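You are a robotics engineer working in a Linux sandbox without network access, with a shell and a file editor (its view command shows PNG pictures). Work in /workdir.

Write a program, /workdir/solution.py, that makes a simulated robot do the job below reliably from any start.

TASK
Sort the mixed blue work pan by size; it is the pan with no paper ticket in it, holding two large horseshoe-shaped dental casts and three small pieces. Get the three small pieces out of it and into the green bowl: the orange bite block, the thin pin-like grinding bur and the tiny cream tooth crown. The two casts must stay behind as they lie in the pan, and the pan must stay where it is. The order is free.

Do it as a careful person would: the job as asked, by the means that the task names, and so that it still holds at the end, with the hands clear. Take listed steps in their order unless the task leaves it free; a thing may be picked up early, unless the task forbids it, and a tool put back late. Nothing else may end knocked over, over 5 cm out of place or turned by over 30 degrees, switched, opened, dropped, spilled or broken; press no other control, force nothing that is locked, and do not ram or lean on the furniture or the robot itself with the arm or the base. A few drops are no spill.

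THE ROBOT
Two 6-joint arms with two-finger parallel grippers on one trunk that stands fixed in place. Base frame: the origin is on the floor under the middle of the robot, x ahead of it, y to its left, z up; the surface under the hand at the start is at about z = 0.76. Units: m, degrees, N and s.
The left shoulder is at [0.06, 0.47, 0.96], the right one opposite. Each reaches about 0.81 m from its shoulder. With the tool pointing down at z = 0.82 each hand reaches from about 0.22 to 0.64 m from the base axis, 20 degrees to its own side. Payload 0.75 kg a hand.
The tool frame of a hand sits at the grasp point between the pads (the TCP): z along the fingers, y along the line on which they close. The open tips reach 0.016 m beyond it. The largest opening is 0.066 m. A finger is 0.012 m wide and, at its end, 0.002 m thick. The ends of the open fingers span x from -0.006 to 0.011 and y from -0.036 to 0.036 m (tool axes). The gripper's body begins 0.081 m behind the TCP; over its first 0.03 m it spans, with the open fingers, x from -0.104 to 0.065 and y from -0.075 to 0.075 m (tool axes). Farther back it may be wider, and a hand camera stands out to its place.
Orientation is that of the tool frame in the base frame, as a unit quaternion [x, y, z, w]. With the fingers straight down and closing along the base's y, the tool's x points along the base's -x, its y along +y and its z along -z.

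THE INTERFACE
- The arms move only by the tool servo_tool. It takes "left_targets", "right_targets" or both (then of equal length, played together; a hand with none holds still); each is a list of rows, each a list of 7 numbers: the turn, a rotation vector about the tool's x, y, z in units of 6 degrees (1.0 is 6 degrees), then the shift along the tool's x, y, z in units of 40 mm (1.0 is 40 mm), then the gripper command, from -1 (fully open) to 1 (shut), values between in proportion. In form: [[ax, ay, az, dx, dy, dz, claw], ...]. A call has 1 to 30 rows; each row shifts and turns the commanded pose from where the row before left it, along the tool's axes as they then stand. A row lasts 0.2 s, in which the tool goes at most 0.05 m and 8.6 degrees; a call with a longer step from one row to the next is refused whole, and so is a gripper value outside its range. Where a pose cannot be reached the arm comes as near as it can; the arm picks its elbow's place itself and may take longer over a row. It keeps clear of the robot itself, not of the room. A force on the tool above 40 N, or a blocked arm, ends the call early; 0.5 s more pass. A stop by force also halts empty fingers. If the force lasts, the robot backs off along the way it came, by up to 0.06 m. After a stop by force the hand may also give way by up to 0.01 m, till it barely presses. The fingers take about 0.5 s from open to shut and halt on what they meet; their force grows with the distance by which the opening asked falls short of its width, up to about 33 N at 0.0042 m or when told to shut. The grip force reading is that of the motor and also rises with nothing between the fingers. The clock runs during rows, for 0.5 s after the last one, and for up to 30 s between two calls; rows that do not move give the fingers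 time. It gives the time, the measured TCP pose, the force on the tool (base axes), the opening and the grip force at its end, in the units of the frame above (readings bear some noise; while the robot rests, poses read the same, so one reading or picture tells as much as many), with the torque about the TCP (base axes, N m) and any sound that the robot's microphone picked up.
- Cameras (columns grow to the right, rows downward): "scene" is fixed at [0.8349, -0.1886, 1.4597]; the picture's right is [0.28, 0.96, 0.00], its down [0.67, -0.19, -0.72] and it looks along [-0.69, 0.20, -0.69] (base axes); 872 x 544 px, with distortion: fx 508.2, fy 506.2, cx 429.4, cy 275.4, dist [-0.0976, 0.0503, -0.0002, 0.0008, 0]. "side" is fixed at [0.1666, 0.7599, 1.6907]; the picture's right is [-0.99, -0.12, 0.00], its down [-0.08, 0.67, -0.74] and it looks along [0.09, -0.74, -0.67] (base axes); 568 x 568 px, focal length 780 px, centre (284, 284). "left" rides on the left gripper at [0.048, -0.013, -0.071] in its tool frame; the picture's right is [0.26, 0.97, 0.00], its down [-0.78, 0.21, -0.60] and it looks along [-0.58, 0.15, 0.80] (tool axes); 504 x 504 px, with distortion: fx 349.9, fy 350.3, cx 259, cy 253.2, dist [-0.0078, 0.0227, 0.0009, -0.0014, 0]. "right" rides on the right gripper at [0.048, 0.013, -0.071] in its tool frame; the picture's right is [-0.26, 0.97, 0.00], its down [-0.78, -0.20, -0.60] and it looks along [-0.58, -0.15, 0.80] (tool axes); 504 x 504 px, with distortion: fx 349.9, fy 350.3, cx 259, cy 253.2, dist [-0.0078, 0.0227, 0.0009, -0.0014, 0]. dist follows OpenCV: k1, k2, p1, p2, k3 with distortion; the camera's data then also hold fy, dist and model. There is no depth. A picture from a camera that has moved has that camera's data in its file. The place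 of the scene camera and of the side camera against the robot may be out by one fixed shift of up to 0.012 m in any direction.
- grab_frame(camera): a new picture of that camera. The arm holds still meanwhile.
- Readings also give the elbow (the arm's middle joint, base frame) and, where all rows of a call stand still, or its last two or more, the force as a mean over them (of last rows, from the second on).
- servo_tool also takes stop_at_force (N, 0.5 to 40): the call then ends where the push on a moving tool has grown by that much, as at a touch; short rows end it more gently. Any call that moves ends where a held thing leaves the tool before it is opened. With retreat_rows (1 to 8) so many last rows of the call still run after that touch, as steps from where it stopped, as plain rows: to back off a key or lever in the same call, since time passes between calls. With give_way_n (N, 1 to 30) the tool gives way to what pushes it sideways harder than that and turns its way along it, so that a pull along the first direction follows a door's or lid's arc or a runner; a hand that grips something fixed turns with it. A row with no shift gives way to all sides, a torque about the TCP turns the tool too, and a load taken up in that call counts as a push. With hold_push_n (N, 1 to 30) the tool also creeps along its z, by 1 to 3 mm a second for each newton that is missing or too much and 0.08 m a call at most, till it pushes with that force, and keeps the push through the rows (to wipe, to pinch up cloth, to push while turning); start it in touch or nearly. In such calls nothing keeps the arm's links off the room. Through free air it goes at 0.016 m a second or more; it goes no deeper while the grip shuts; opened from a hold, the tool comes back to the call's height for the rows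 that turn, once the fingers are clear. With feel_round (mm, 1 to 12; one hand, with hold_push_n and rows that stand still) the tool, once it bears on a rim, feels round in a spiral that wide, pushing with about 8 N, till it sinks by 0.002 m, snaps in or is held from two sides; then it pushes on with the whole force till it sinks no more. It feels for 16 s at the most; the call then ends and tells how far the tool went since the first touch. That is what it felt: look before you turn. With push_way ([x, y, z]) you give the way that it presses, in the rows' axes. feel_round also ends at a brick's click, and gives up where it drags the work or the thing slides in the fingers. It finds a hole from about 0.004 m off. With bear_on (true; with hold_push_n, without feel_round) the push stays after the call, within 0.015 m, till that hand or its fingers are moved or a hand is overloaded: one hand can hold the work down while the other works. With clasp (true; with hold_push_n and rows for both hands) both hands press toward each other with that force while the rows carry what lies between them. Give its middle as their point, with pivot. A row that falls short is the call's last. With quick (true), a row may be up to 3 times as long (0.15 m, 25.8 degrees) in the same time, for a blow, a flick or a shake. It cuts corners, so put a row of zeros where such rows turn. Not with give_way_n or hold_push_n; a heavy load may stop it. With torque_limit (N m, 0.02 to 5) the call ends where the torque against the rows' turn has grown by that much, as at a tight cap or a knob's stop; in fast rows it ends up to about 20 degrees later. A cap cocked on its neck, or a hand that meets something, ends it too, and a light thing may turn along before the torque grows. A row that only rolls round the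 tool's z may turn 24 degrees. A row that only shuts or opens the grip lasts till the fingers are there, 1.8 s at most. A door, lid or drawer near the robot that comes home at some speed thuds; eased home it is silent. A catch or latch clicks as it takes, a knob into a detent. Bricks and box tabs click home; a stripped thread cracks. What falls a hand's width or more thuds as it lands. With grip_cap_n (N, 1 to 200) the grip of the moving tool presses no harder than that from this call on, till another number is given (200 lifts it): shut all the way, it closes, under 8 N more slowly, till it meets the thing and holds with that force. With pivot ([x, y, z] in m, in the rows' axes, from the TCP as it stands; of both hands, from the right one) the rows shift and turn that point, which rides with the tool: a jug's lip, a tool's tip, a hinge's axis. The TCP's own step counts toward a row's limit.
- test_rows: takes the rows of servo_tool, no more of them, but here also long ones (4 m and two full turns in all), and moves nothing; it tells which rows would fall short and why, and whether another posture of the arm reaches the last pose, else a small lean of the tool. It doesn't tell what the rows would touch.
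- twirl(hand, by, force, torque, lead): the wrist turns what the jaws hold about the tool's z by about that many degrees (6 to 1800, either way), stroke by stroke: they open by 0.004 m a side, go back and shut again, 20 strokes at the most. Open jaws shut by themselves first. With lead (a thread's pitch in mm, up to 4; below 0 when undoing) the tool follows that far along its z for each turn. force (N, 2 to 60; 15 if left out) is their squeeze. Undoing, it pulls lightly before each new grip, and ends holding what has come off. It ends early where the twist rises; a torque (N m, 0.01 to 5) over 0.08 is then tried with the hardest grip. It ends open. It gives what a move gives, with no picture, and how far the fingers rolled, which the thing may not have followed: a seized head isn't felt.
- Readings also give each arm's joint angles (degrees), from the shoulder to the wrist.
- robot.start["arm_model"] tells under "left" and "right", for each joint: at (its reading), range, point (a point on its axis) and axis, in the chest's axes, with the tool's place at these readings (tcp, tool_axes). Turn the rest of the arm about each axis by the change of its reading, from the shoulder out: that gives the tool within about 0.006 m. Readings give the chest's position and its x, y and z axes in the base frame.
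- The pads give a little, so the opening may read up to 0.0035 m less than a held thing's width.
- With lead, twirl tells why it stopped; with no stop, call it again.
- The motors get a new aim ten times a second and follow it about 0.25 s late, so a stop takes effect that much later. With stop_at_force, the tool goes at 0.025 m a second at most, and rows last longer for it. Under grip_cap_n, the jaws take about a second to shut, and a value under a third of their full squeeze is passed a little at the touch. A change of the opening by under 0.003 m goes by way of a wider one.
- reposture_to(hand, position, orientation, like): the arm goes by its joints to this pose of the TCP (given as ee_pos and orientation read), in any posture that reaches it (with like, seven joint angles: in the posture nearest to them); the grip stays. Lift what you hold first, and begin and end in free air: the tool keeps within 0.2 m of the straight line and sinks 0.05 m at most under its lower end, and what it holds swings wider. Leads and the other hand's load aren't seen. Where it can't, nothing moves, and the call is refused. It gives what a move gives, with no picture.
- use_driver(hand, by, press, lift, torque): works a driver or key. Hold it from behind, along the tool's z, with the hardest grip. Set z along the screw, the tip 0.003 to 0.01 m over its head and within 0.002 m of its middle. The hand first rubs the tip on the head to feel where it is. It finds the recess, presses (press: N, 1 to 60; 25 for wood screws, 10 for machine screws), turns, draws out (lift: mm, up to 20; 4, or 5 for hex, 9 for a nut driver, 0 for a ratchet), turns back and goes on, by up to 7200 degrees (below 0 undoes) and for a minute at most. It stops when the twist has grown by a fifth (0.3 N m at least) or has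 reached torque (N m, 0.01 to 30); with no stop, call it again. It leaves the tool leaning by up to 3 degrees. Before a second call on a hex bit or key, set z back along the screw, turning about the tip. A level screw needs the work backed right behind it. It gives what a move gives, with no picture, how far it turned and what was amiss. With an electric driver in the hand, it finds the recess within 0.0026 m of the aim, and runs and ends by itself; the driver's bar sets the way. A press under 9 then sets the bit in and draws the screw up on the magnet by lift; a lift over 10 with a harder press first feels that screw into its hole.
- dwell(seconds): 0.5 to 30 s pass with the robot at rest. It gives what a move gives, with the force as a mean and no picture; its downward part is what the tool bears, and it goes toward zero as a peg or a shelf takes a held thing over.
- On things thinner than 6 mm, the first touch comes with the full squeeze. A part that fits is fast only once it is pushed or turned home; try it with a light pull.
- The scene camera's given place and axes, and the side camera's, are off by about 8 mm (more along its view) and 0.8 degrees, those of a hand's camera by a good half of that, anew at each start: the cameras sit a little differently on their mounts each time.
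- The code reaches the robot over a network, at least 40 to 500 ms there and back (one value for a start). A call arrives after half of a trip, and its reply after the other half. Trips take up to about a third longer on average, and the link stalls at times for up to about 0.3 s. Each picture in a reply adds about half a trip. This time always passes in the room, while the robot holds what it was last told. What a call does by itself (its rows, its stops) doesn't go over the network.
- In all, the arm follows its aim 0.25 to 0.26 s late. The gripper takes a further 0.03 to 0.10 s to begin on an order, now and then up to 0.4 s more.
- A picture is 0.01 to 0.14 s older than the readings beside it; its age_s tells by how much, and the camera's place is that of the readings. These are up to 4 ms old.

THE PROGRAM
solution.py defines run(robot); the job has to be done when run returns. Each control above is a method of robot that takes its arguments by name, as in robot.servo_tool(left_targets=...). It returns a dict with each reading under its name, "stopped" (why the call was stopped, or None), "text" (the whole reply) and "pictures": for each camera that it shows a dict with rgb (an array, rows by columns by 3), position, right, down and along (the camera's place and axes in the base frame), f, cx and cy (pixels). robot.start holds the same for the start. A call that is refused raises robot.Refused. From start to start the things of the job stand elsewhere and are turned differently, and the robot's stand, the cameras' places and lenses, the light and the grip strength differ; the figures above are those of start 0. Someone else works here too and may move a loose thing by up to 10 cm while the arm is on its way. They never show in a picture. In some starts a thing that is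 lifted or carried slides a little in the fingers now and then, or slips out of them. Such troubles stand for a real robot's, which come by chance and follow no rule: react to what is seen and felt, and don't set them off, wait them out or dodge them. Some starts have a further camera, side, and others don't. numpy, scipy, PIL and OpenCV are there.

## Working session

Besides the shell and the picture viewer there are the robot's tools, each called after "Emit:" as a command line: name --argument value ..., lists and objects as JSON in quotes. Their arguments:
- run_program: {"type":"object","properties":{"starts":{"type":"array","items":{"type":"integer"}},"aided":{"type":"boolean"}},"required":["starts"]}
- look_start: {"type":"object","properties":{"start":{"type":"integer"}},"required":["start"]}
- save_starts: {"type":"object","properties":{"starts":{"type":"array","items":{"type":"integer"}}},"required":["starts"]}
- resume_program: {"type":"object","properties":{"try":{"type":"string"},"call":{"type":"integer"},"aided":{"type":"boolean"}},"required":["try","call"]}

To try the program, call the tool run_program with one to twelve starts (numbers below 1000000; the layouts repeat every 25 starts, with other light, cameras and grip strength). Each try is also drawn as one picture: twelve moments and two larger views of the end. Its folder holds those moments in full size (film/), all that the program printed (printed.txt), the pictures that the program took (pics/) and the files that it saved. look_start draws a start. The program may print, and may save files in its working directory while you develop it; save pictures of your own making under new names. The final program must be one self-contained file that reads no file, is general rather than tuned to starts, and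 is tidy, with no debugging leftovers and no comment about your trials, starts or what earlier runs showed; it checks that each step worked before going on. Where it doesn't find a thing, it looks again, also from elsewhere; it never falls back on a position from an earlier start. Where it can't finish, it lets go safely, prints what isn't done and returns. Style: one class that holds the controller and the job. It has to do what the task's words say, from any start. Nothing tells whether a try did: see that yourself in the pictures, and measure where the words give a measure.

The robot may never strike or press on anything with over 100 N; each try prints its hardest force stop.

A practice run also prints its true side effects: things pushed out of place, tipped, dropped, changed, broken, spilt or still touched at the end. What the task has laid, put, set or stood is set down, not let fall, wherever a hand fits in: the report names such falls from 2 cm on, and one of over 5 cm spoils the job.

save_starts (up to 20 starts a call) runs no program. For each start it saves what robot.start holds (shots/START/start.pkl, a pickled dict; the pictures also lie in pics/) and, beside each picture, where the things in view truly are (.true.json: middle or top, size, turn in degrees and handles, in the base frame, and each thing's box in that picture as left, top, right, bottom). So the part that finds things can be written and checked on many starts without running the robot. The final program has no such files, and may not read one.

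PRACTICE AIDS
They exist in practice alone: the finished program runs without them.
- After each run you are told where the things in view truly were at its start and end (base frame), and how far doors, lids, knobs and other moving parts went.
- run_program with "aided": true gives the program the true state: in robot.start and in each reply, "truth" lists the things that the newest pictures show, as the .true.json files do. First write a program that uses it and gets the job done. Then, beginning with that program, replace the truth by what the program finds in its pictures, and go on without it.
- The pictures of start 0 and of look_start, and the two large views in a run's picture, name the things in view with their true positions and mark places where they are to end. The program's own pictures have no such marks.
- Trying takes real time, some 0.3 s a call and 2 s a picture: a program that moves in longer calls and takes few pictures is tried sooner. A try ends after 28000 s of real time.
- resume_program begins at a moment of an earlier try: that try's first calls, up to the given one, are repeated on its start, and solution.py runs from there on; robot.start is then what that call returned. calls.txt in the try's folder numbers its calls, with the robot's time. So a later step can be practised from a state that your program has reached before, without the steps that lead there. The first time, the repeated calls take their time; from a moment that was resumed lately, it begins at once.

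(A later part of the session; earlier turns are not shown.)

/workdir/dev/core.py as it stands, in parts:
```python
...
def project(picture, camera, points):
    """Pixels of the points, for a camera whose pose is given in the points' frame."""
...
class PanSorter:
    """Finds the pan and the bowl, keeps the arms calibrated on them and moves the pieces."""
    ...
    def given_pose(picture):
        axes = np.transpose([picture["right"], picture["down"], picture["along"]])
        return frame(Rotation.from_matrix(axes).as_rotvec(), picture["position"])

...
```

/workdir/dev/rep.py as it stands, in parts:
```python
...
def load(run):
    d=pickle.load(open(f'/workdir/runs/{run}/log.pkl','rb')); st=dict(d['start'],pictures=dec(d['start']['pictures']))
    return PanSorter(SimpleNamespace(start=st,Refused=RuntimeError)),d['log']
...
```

View /workdir/dev/m1.png

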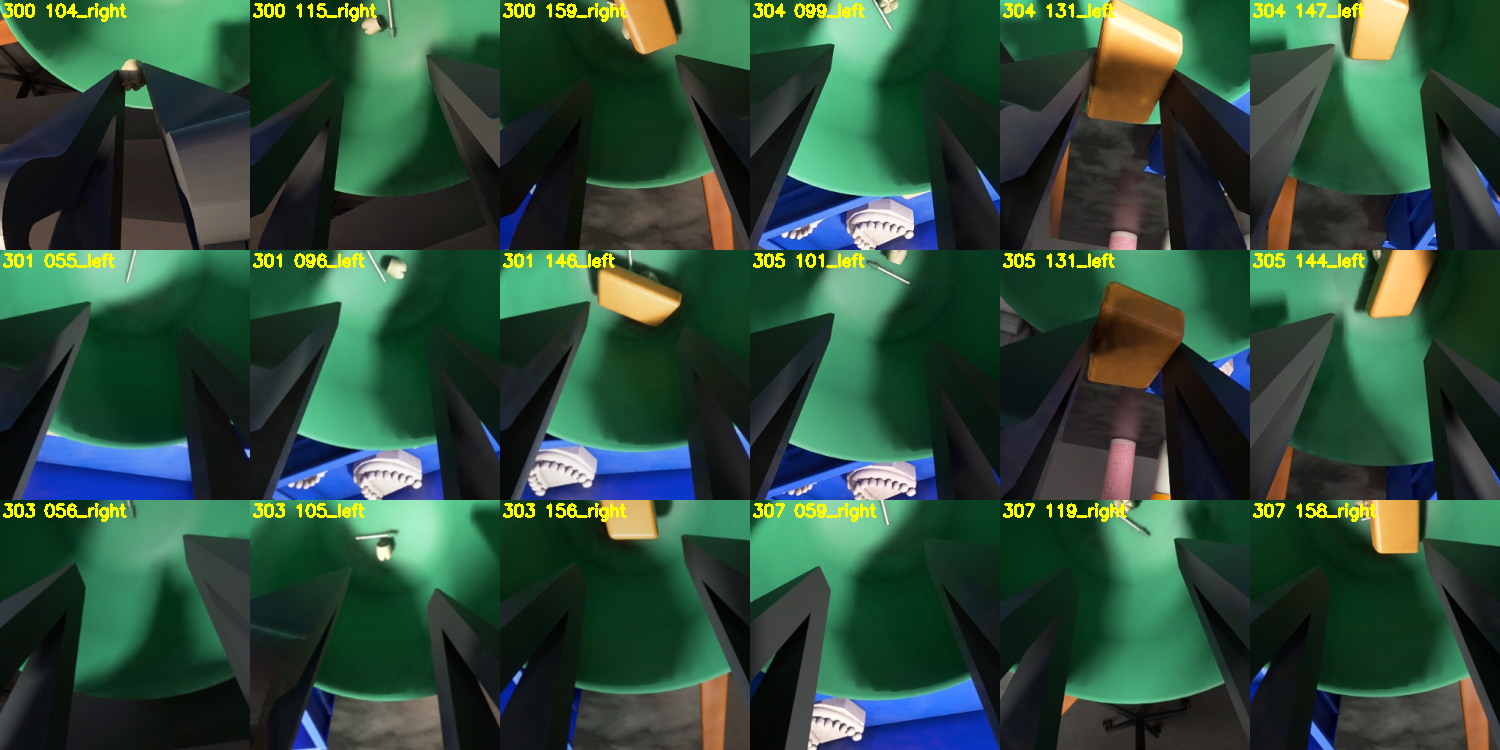

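View /workdir/dev/m2.png

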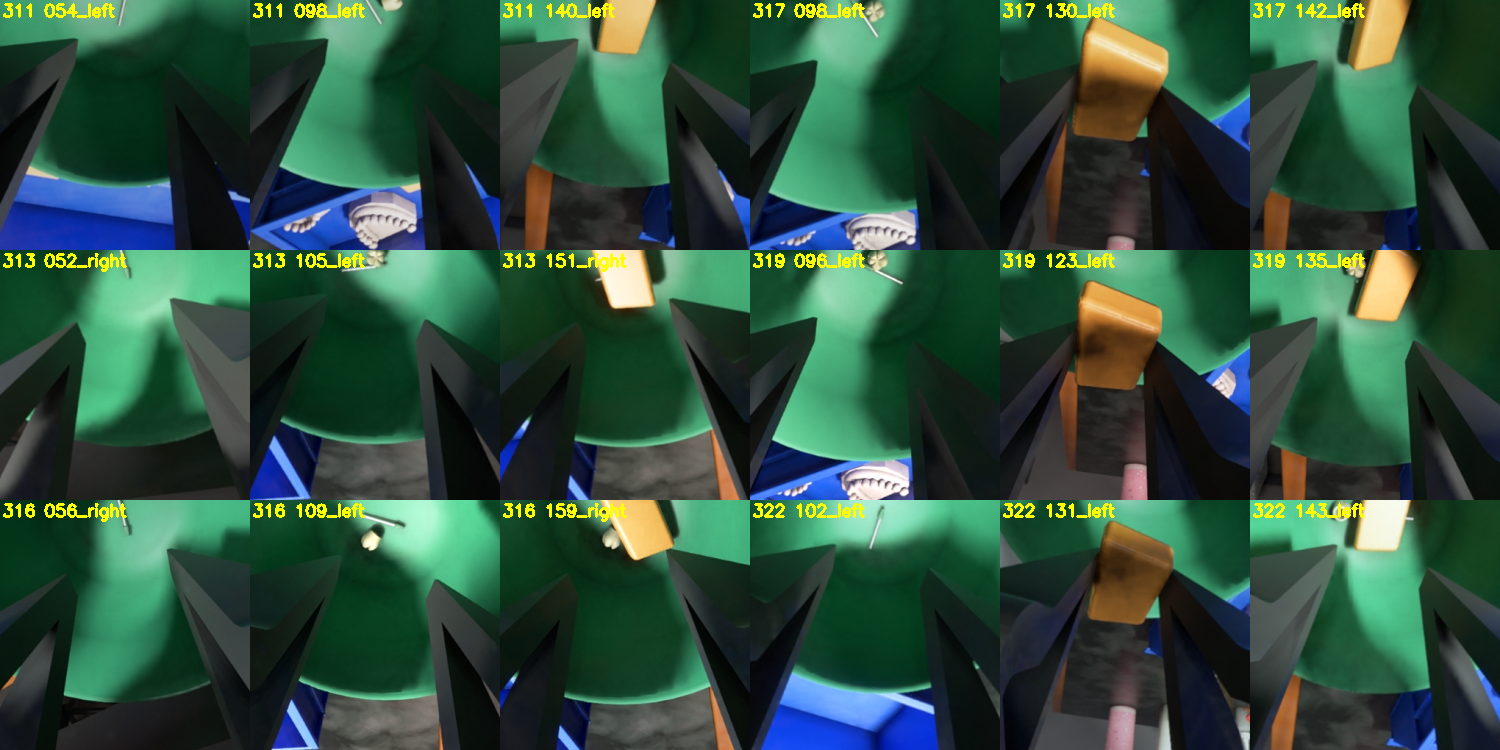

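```bash
cd /workdir; python3 - <<'E'
import cv2,numpy as np
P={300:'115_right',301:'096_left',303:'105_left',304:'099_left',305:'101_left',307:'119_right',311:'098_left',313:'105_left',316:'109_left',317:'098_left',319:'096_left',322:'102_left'}
ims=[]
for s,n in P.items():
    im=cv2.imread(f'runs/030_start{s}/pics/{n}.png')[10:230,150:370]; im=cv2.resize(im,(250,250)); cv2.putText(im,f'{s} {n}',(2,244),0,.55,(0,255,255),2); ims.append(im)
cv2.imwrite('dev/m1.png',np.vstack([np.hstack(ims[:6]),np.hstack(ims[6:])]))
E
for s in 300 301 303 304 305 307 311 313 316 317 319 322; do echo $s $(ls runs/030_start$s/pics | grep -c "scene.png") $(grep -vc "servo_tool$\|grab_frame$" runs/030_start$s/calls.txt); done | tr '\n' ';'
```

```text
300 6 0;301 6 0;303 5 0;304 6 0;305 5 0;307 7 0;311 5 0;313 5 0;316 5 0;317 5 0;319 5 0;322 5 0;
```

View /workdir/dev/m1.png

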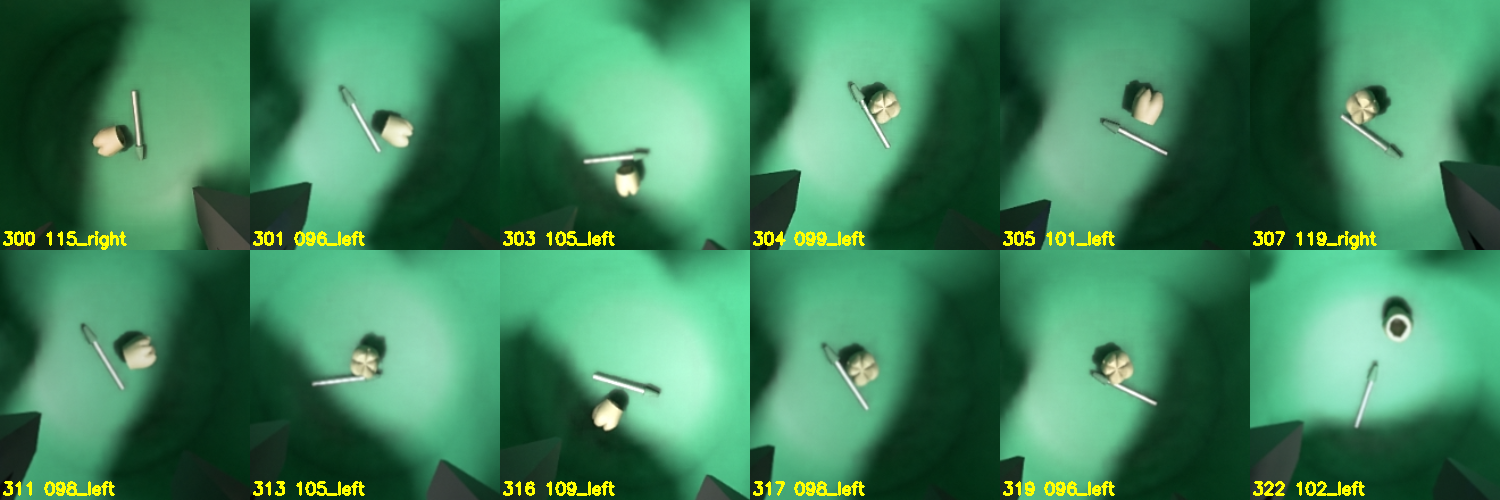

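Emit:
save_starts --starts '[313]'

```text
shots/313: start.pkl, pics/000_scene.true.json, pics/000_right.true.json, pics/000_left.true.json, pics/000_side.true.json
```

```bash
cd /workdir; python3 - <<'E'
import json,glob
for f in glob.glob('shots/313/pics/*.true.json'):
    d=json.load(open(f)); T=d if isinstance(d,list) else d.get('things',d)
    for t in T:
        if 'syringe' in t['name']: print(f[-22:],t['name'],t['centre'])
E
for s in 300 301 304 307 311; do echo "$s: $(ls runs/030_start$s/pics | grep png | grep -v "side\|^000" | sed 's/.png//;s/_left/L/;s/_right/R/;s/_scene/S/' | tr '\n' ' ')"; done
```

```text
300: 007S 011R 012S 015R 019R 022R 031R 044R 057R 058S 063R 066R 068R 069S 074R 076R 079R 083R 085R 092R 104R 115R 116S 120R 123R 125R 135R 145R 159R 
301: 007S 010L 011S 014L 017L 019L 025L 041L 055L 056S 061L 064L 066L 072L 083L 096L 097S 101L 104L 106L 107S 111L 114L 116L 123L 132L 146L 
304: 007S 011L 012S 015L 018L 021L 031L 043L 058L 059S 064L 067L 069L 076L 086L 099L 100S 104L 107L 109L 117L 131L 132S 135L 147L 
307: 006S 010R 011S 014R 017R 020R 029R 043R 044S 059R 060S 065R 068R 071R 079R 080S 085R 088R 090R 098R 108R 119R 120S 124R 127R 129R 137R 146R 158R 
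311: 007S 011L 012S 015L 018L 020L 027L 041L 054L 055S 060L 063L 066L 073L 085L 098L 099S 103L 106L 108L 116L 129L 140L 
```

```bash
cd /workdir; python3 - <<'E'
import json,glob,cv2,numpy as np
for f in glob.glob('shots/313/pics/*.true.json'):
    d=json.load(open(f)); T=d if isinstance(d,list) else d.get('things',d); print(f[-20:],[t['name'] for t in T])
S=[(300,'063_right 066_right 068_right 074_right 076_right 079_right'),(301,'101_left 104_left 106_left 111_left 114_left 116_left'),(307,'065_right 068_right 071_right 079_right 085_right 090_right')]
rows=[]
for s,ns in S:
    ims=[]
    for n in ns.split():
        im=cv2.resize(cv2.imread(f'runs/030_start{s}/pics/{n}.png'),(260,260),interpolation=cv2.INTER_AREA); cv2.putText(im,f'{s} {n}',(2,254),0,.55,(0,255,255),2); ims.append(im)
    rows.append(np.hstack(ims))
cv2.imwrite('dev/m1.png',np.vstack(rows))
# syringe in the scene camera: first and last picture of 313
import os
fs=sorted(glob.glob('runs/030_start313/pics/*_side.png')) or sorted(glob.glob('runs/030_start313/pics/*_scene.png')); print(fs)
E
```

```text
s/000_side.true.json ['bite block', 'green mixing bowl', 'grinding bur', 'porcelain crown', 'dental cast', 'dental cast', 'lamp head', 'lamp button', 'blue work pan', 'upper lamp arm', 'lid']
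/000_scene.true.json ['bite block', 'green mixing bowl', 'grinding bur', 'porcelain crown', 'dental cast', 'dental cast', 'lamp head', 'lamp button', 'blue work pan', 'upper lamp arm', 'lid']
/000_right.true.json ['bite block', 'green mixing bowl', 'grinding bur', 'porcelain crown', 'dental cast', 'dental cast', 'lamp head', 'lamp button', 'blue work pan', 'upper lamp arm', 'lid']
s/000_left.true.json ['bite block', 'green mixing bowl', 'grinding bur', 'porcelain crown', 'dental cast', 'dental cast', 'lamp head', 'lamp button', 'blue work pan', 'upper lamp arm', 'lid']
['runs/030_start313/pics/000_side.png', 'runs/030_start313/pics/007_side.png', 'runs/030_start313/pics/011_side.png', 'runs/030_start313/pics/054_side.png', 'runs/030_start313/pics/107_side.png']
```

View /workdir/dev/m1.png

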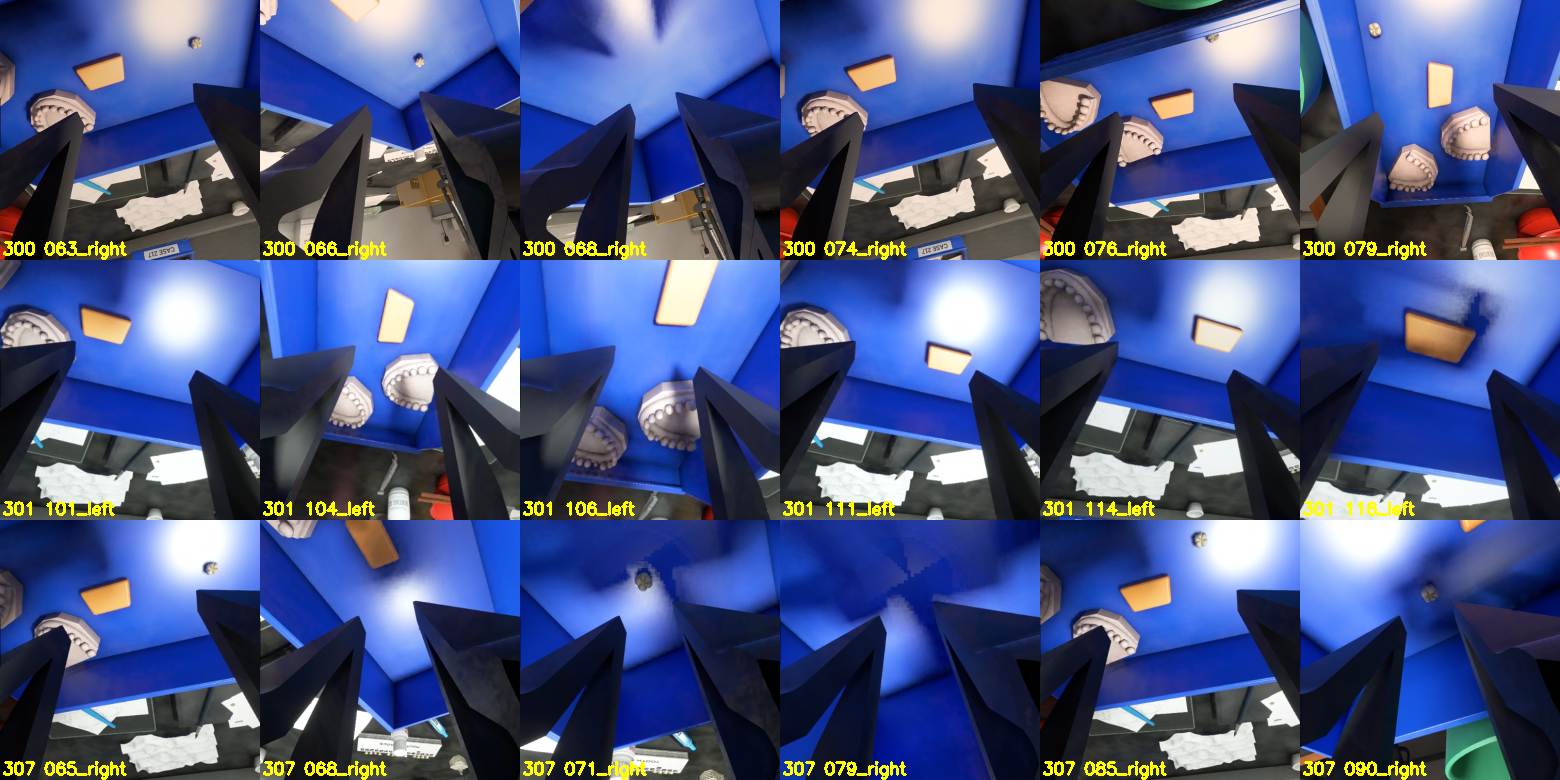

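```bash
cd /workdir; ls runs/030_start313/film; python3 - <<'E'
import sys,json,glob,cv2,numpy as np
sys.path.insert(0,'dev')
from core import project,PanSorter
rows=[]
for cam,r in(('side',45),('scene',45)):
    ims=[]
    for f in sorted(glob.glob(f'runs/030_start313/pics/*_{cam}.png')):
        p=json.load(open(f[:-4]+'.json')) if glob.glob(f[:-4]+'.json') else p
        u,v=project(p,PanSorter.given_pose(p),np.array([.516,.215,.767])); im=cv2.resize(cv2.getRectSubPix(cv2.imread(f),(2*r+30,2*r+30),(float(u),float(v))),(300,300),interpolation=cv2.INTER_CUBIC); cv2.putText(im,f[-13:-4],(2,18),0,.6,(0,255,255),2); ims.append(im)
    rows.append(np.hstack(ims))
cv2.imwrite('dev/m1.png',np.vstack(rows))
E
```

```text
00_0s.png
01_17s.png
02_43s.png
03_62s.png
04_78s.png
05_93s.png
06_118s.png
07_135s.png
08_160s.png
09_189s.png
10_216s.png
11_250s.png
```

View /workdir/dev/m1.png

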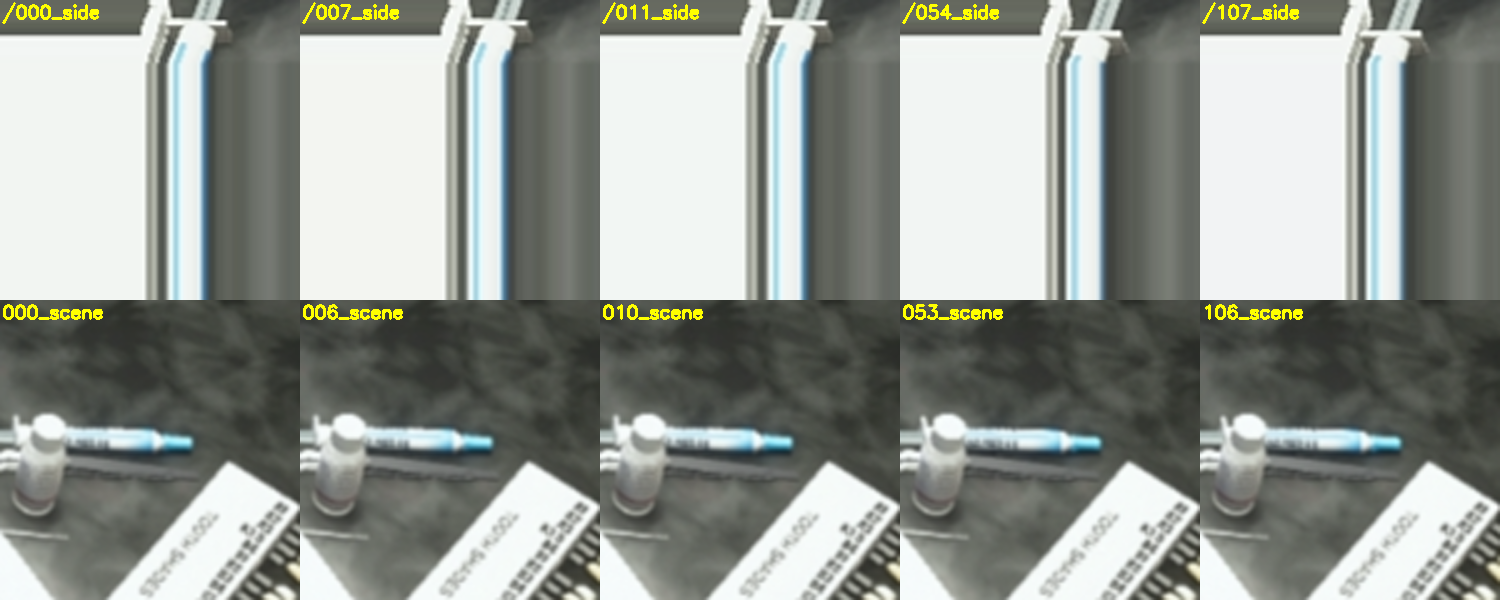

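View /workdir/runs/030_start313/film.png

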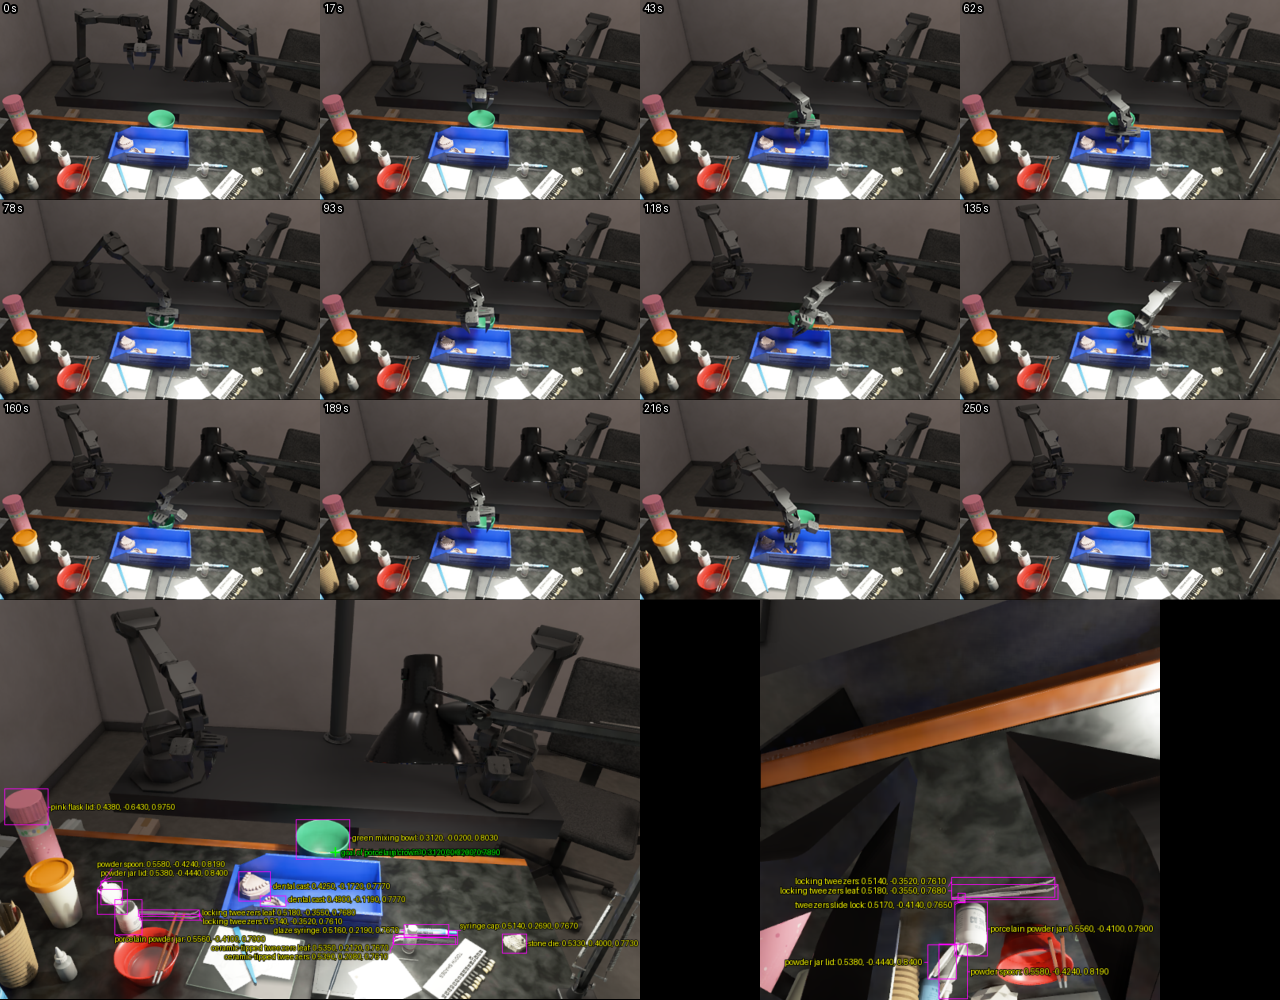

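```bash
cd /workdir && cmp solution.py dev/final_v9.py && echo same && python3 -c "import ast;ast.parse(open('solution.py').read());print('parses')" && wc -l solution.py && grep -nE "open\(|pickle|np\.load|imread|imwrite|truth" solution.py | head; ls -d */ | tail -8
```

```text
same
parses
1413 solution.py
dev/
pics/
runs/
shots/
src/
start0/
```

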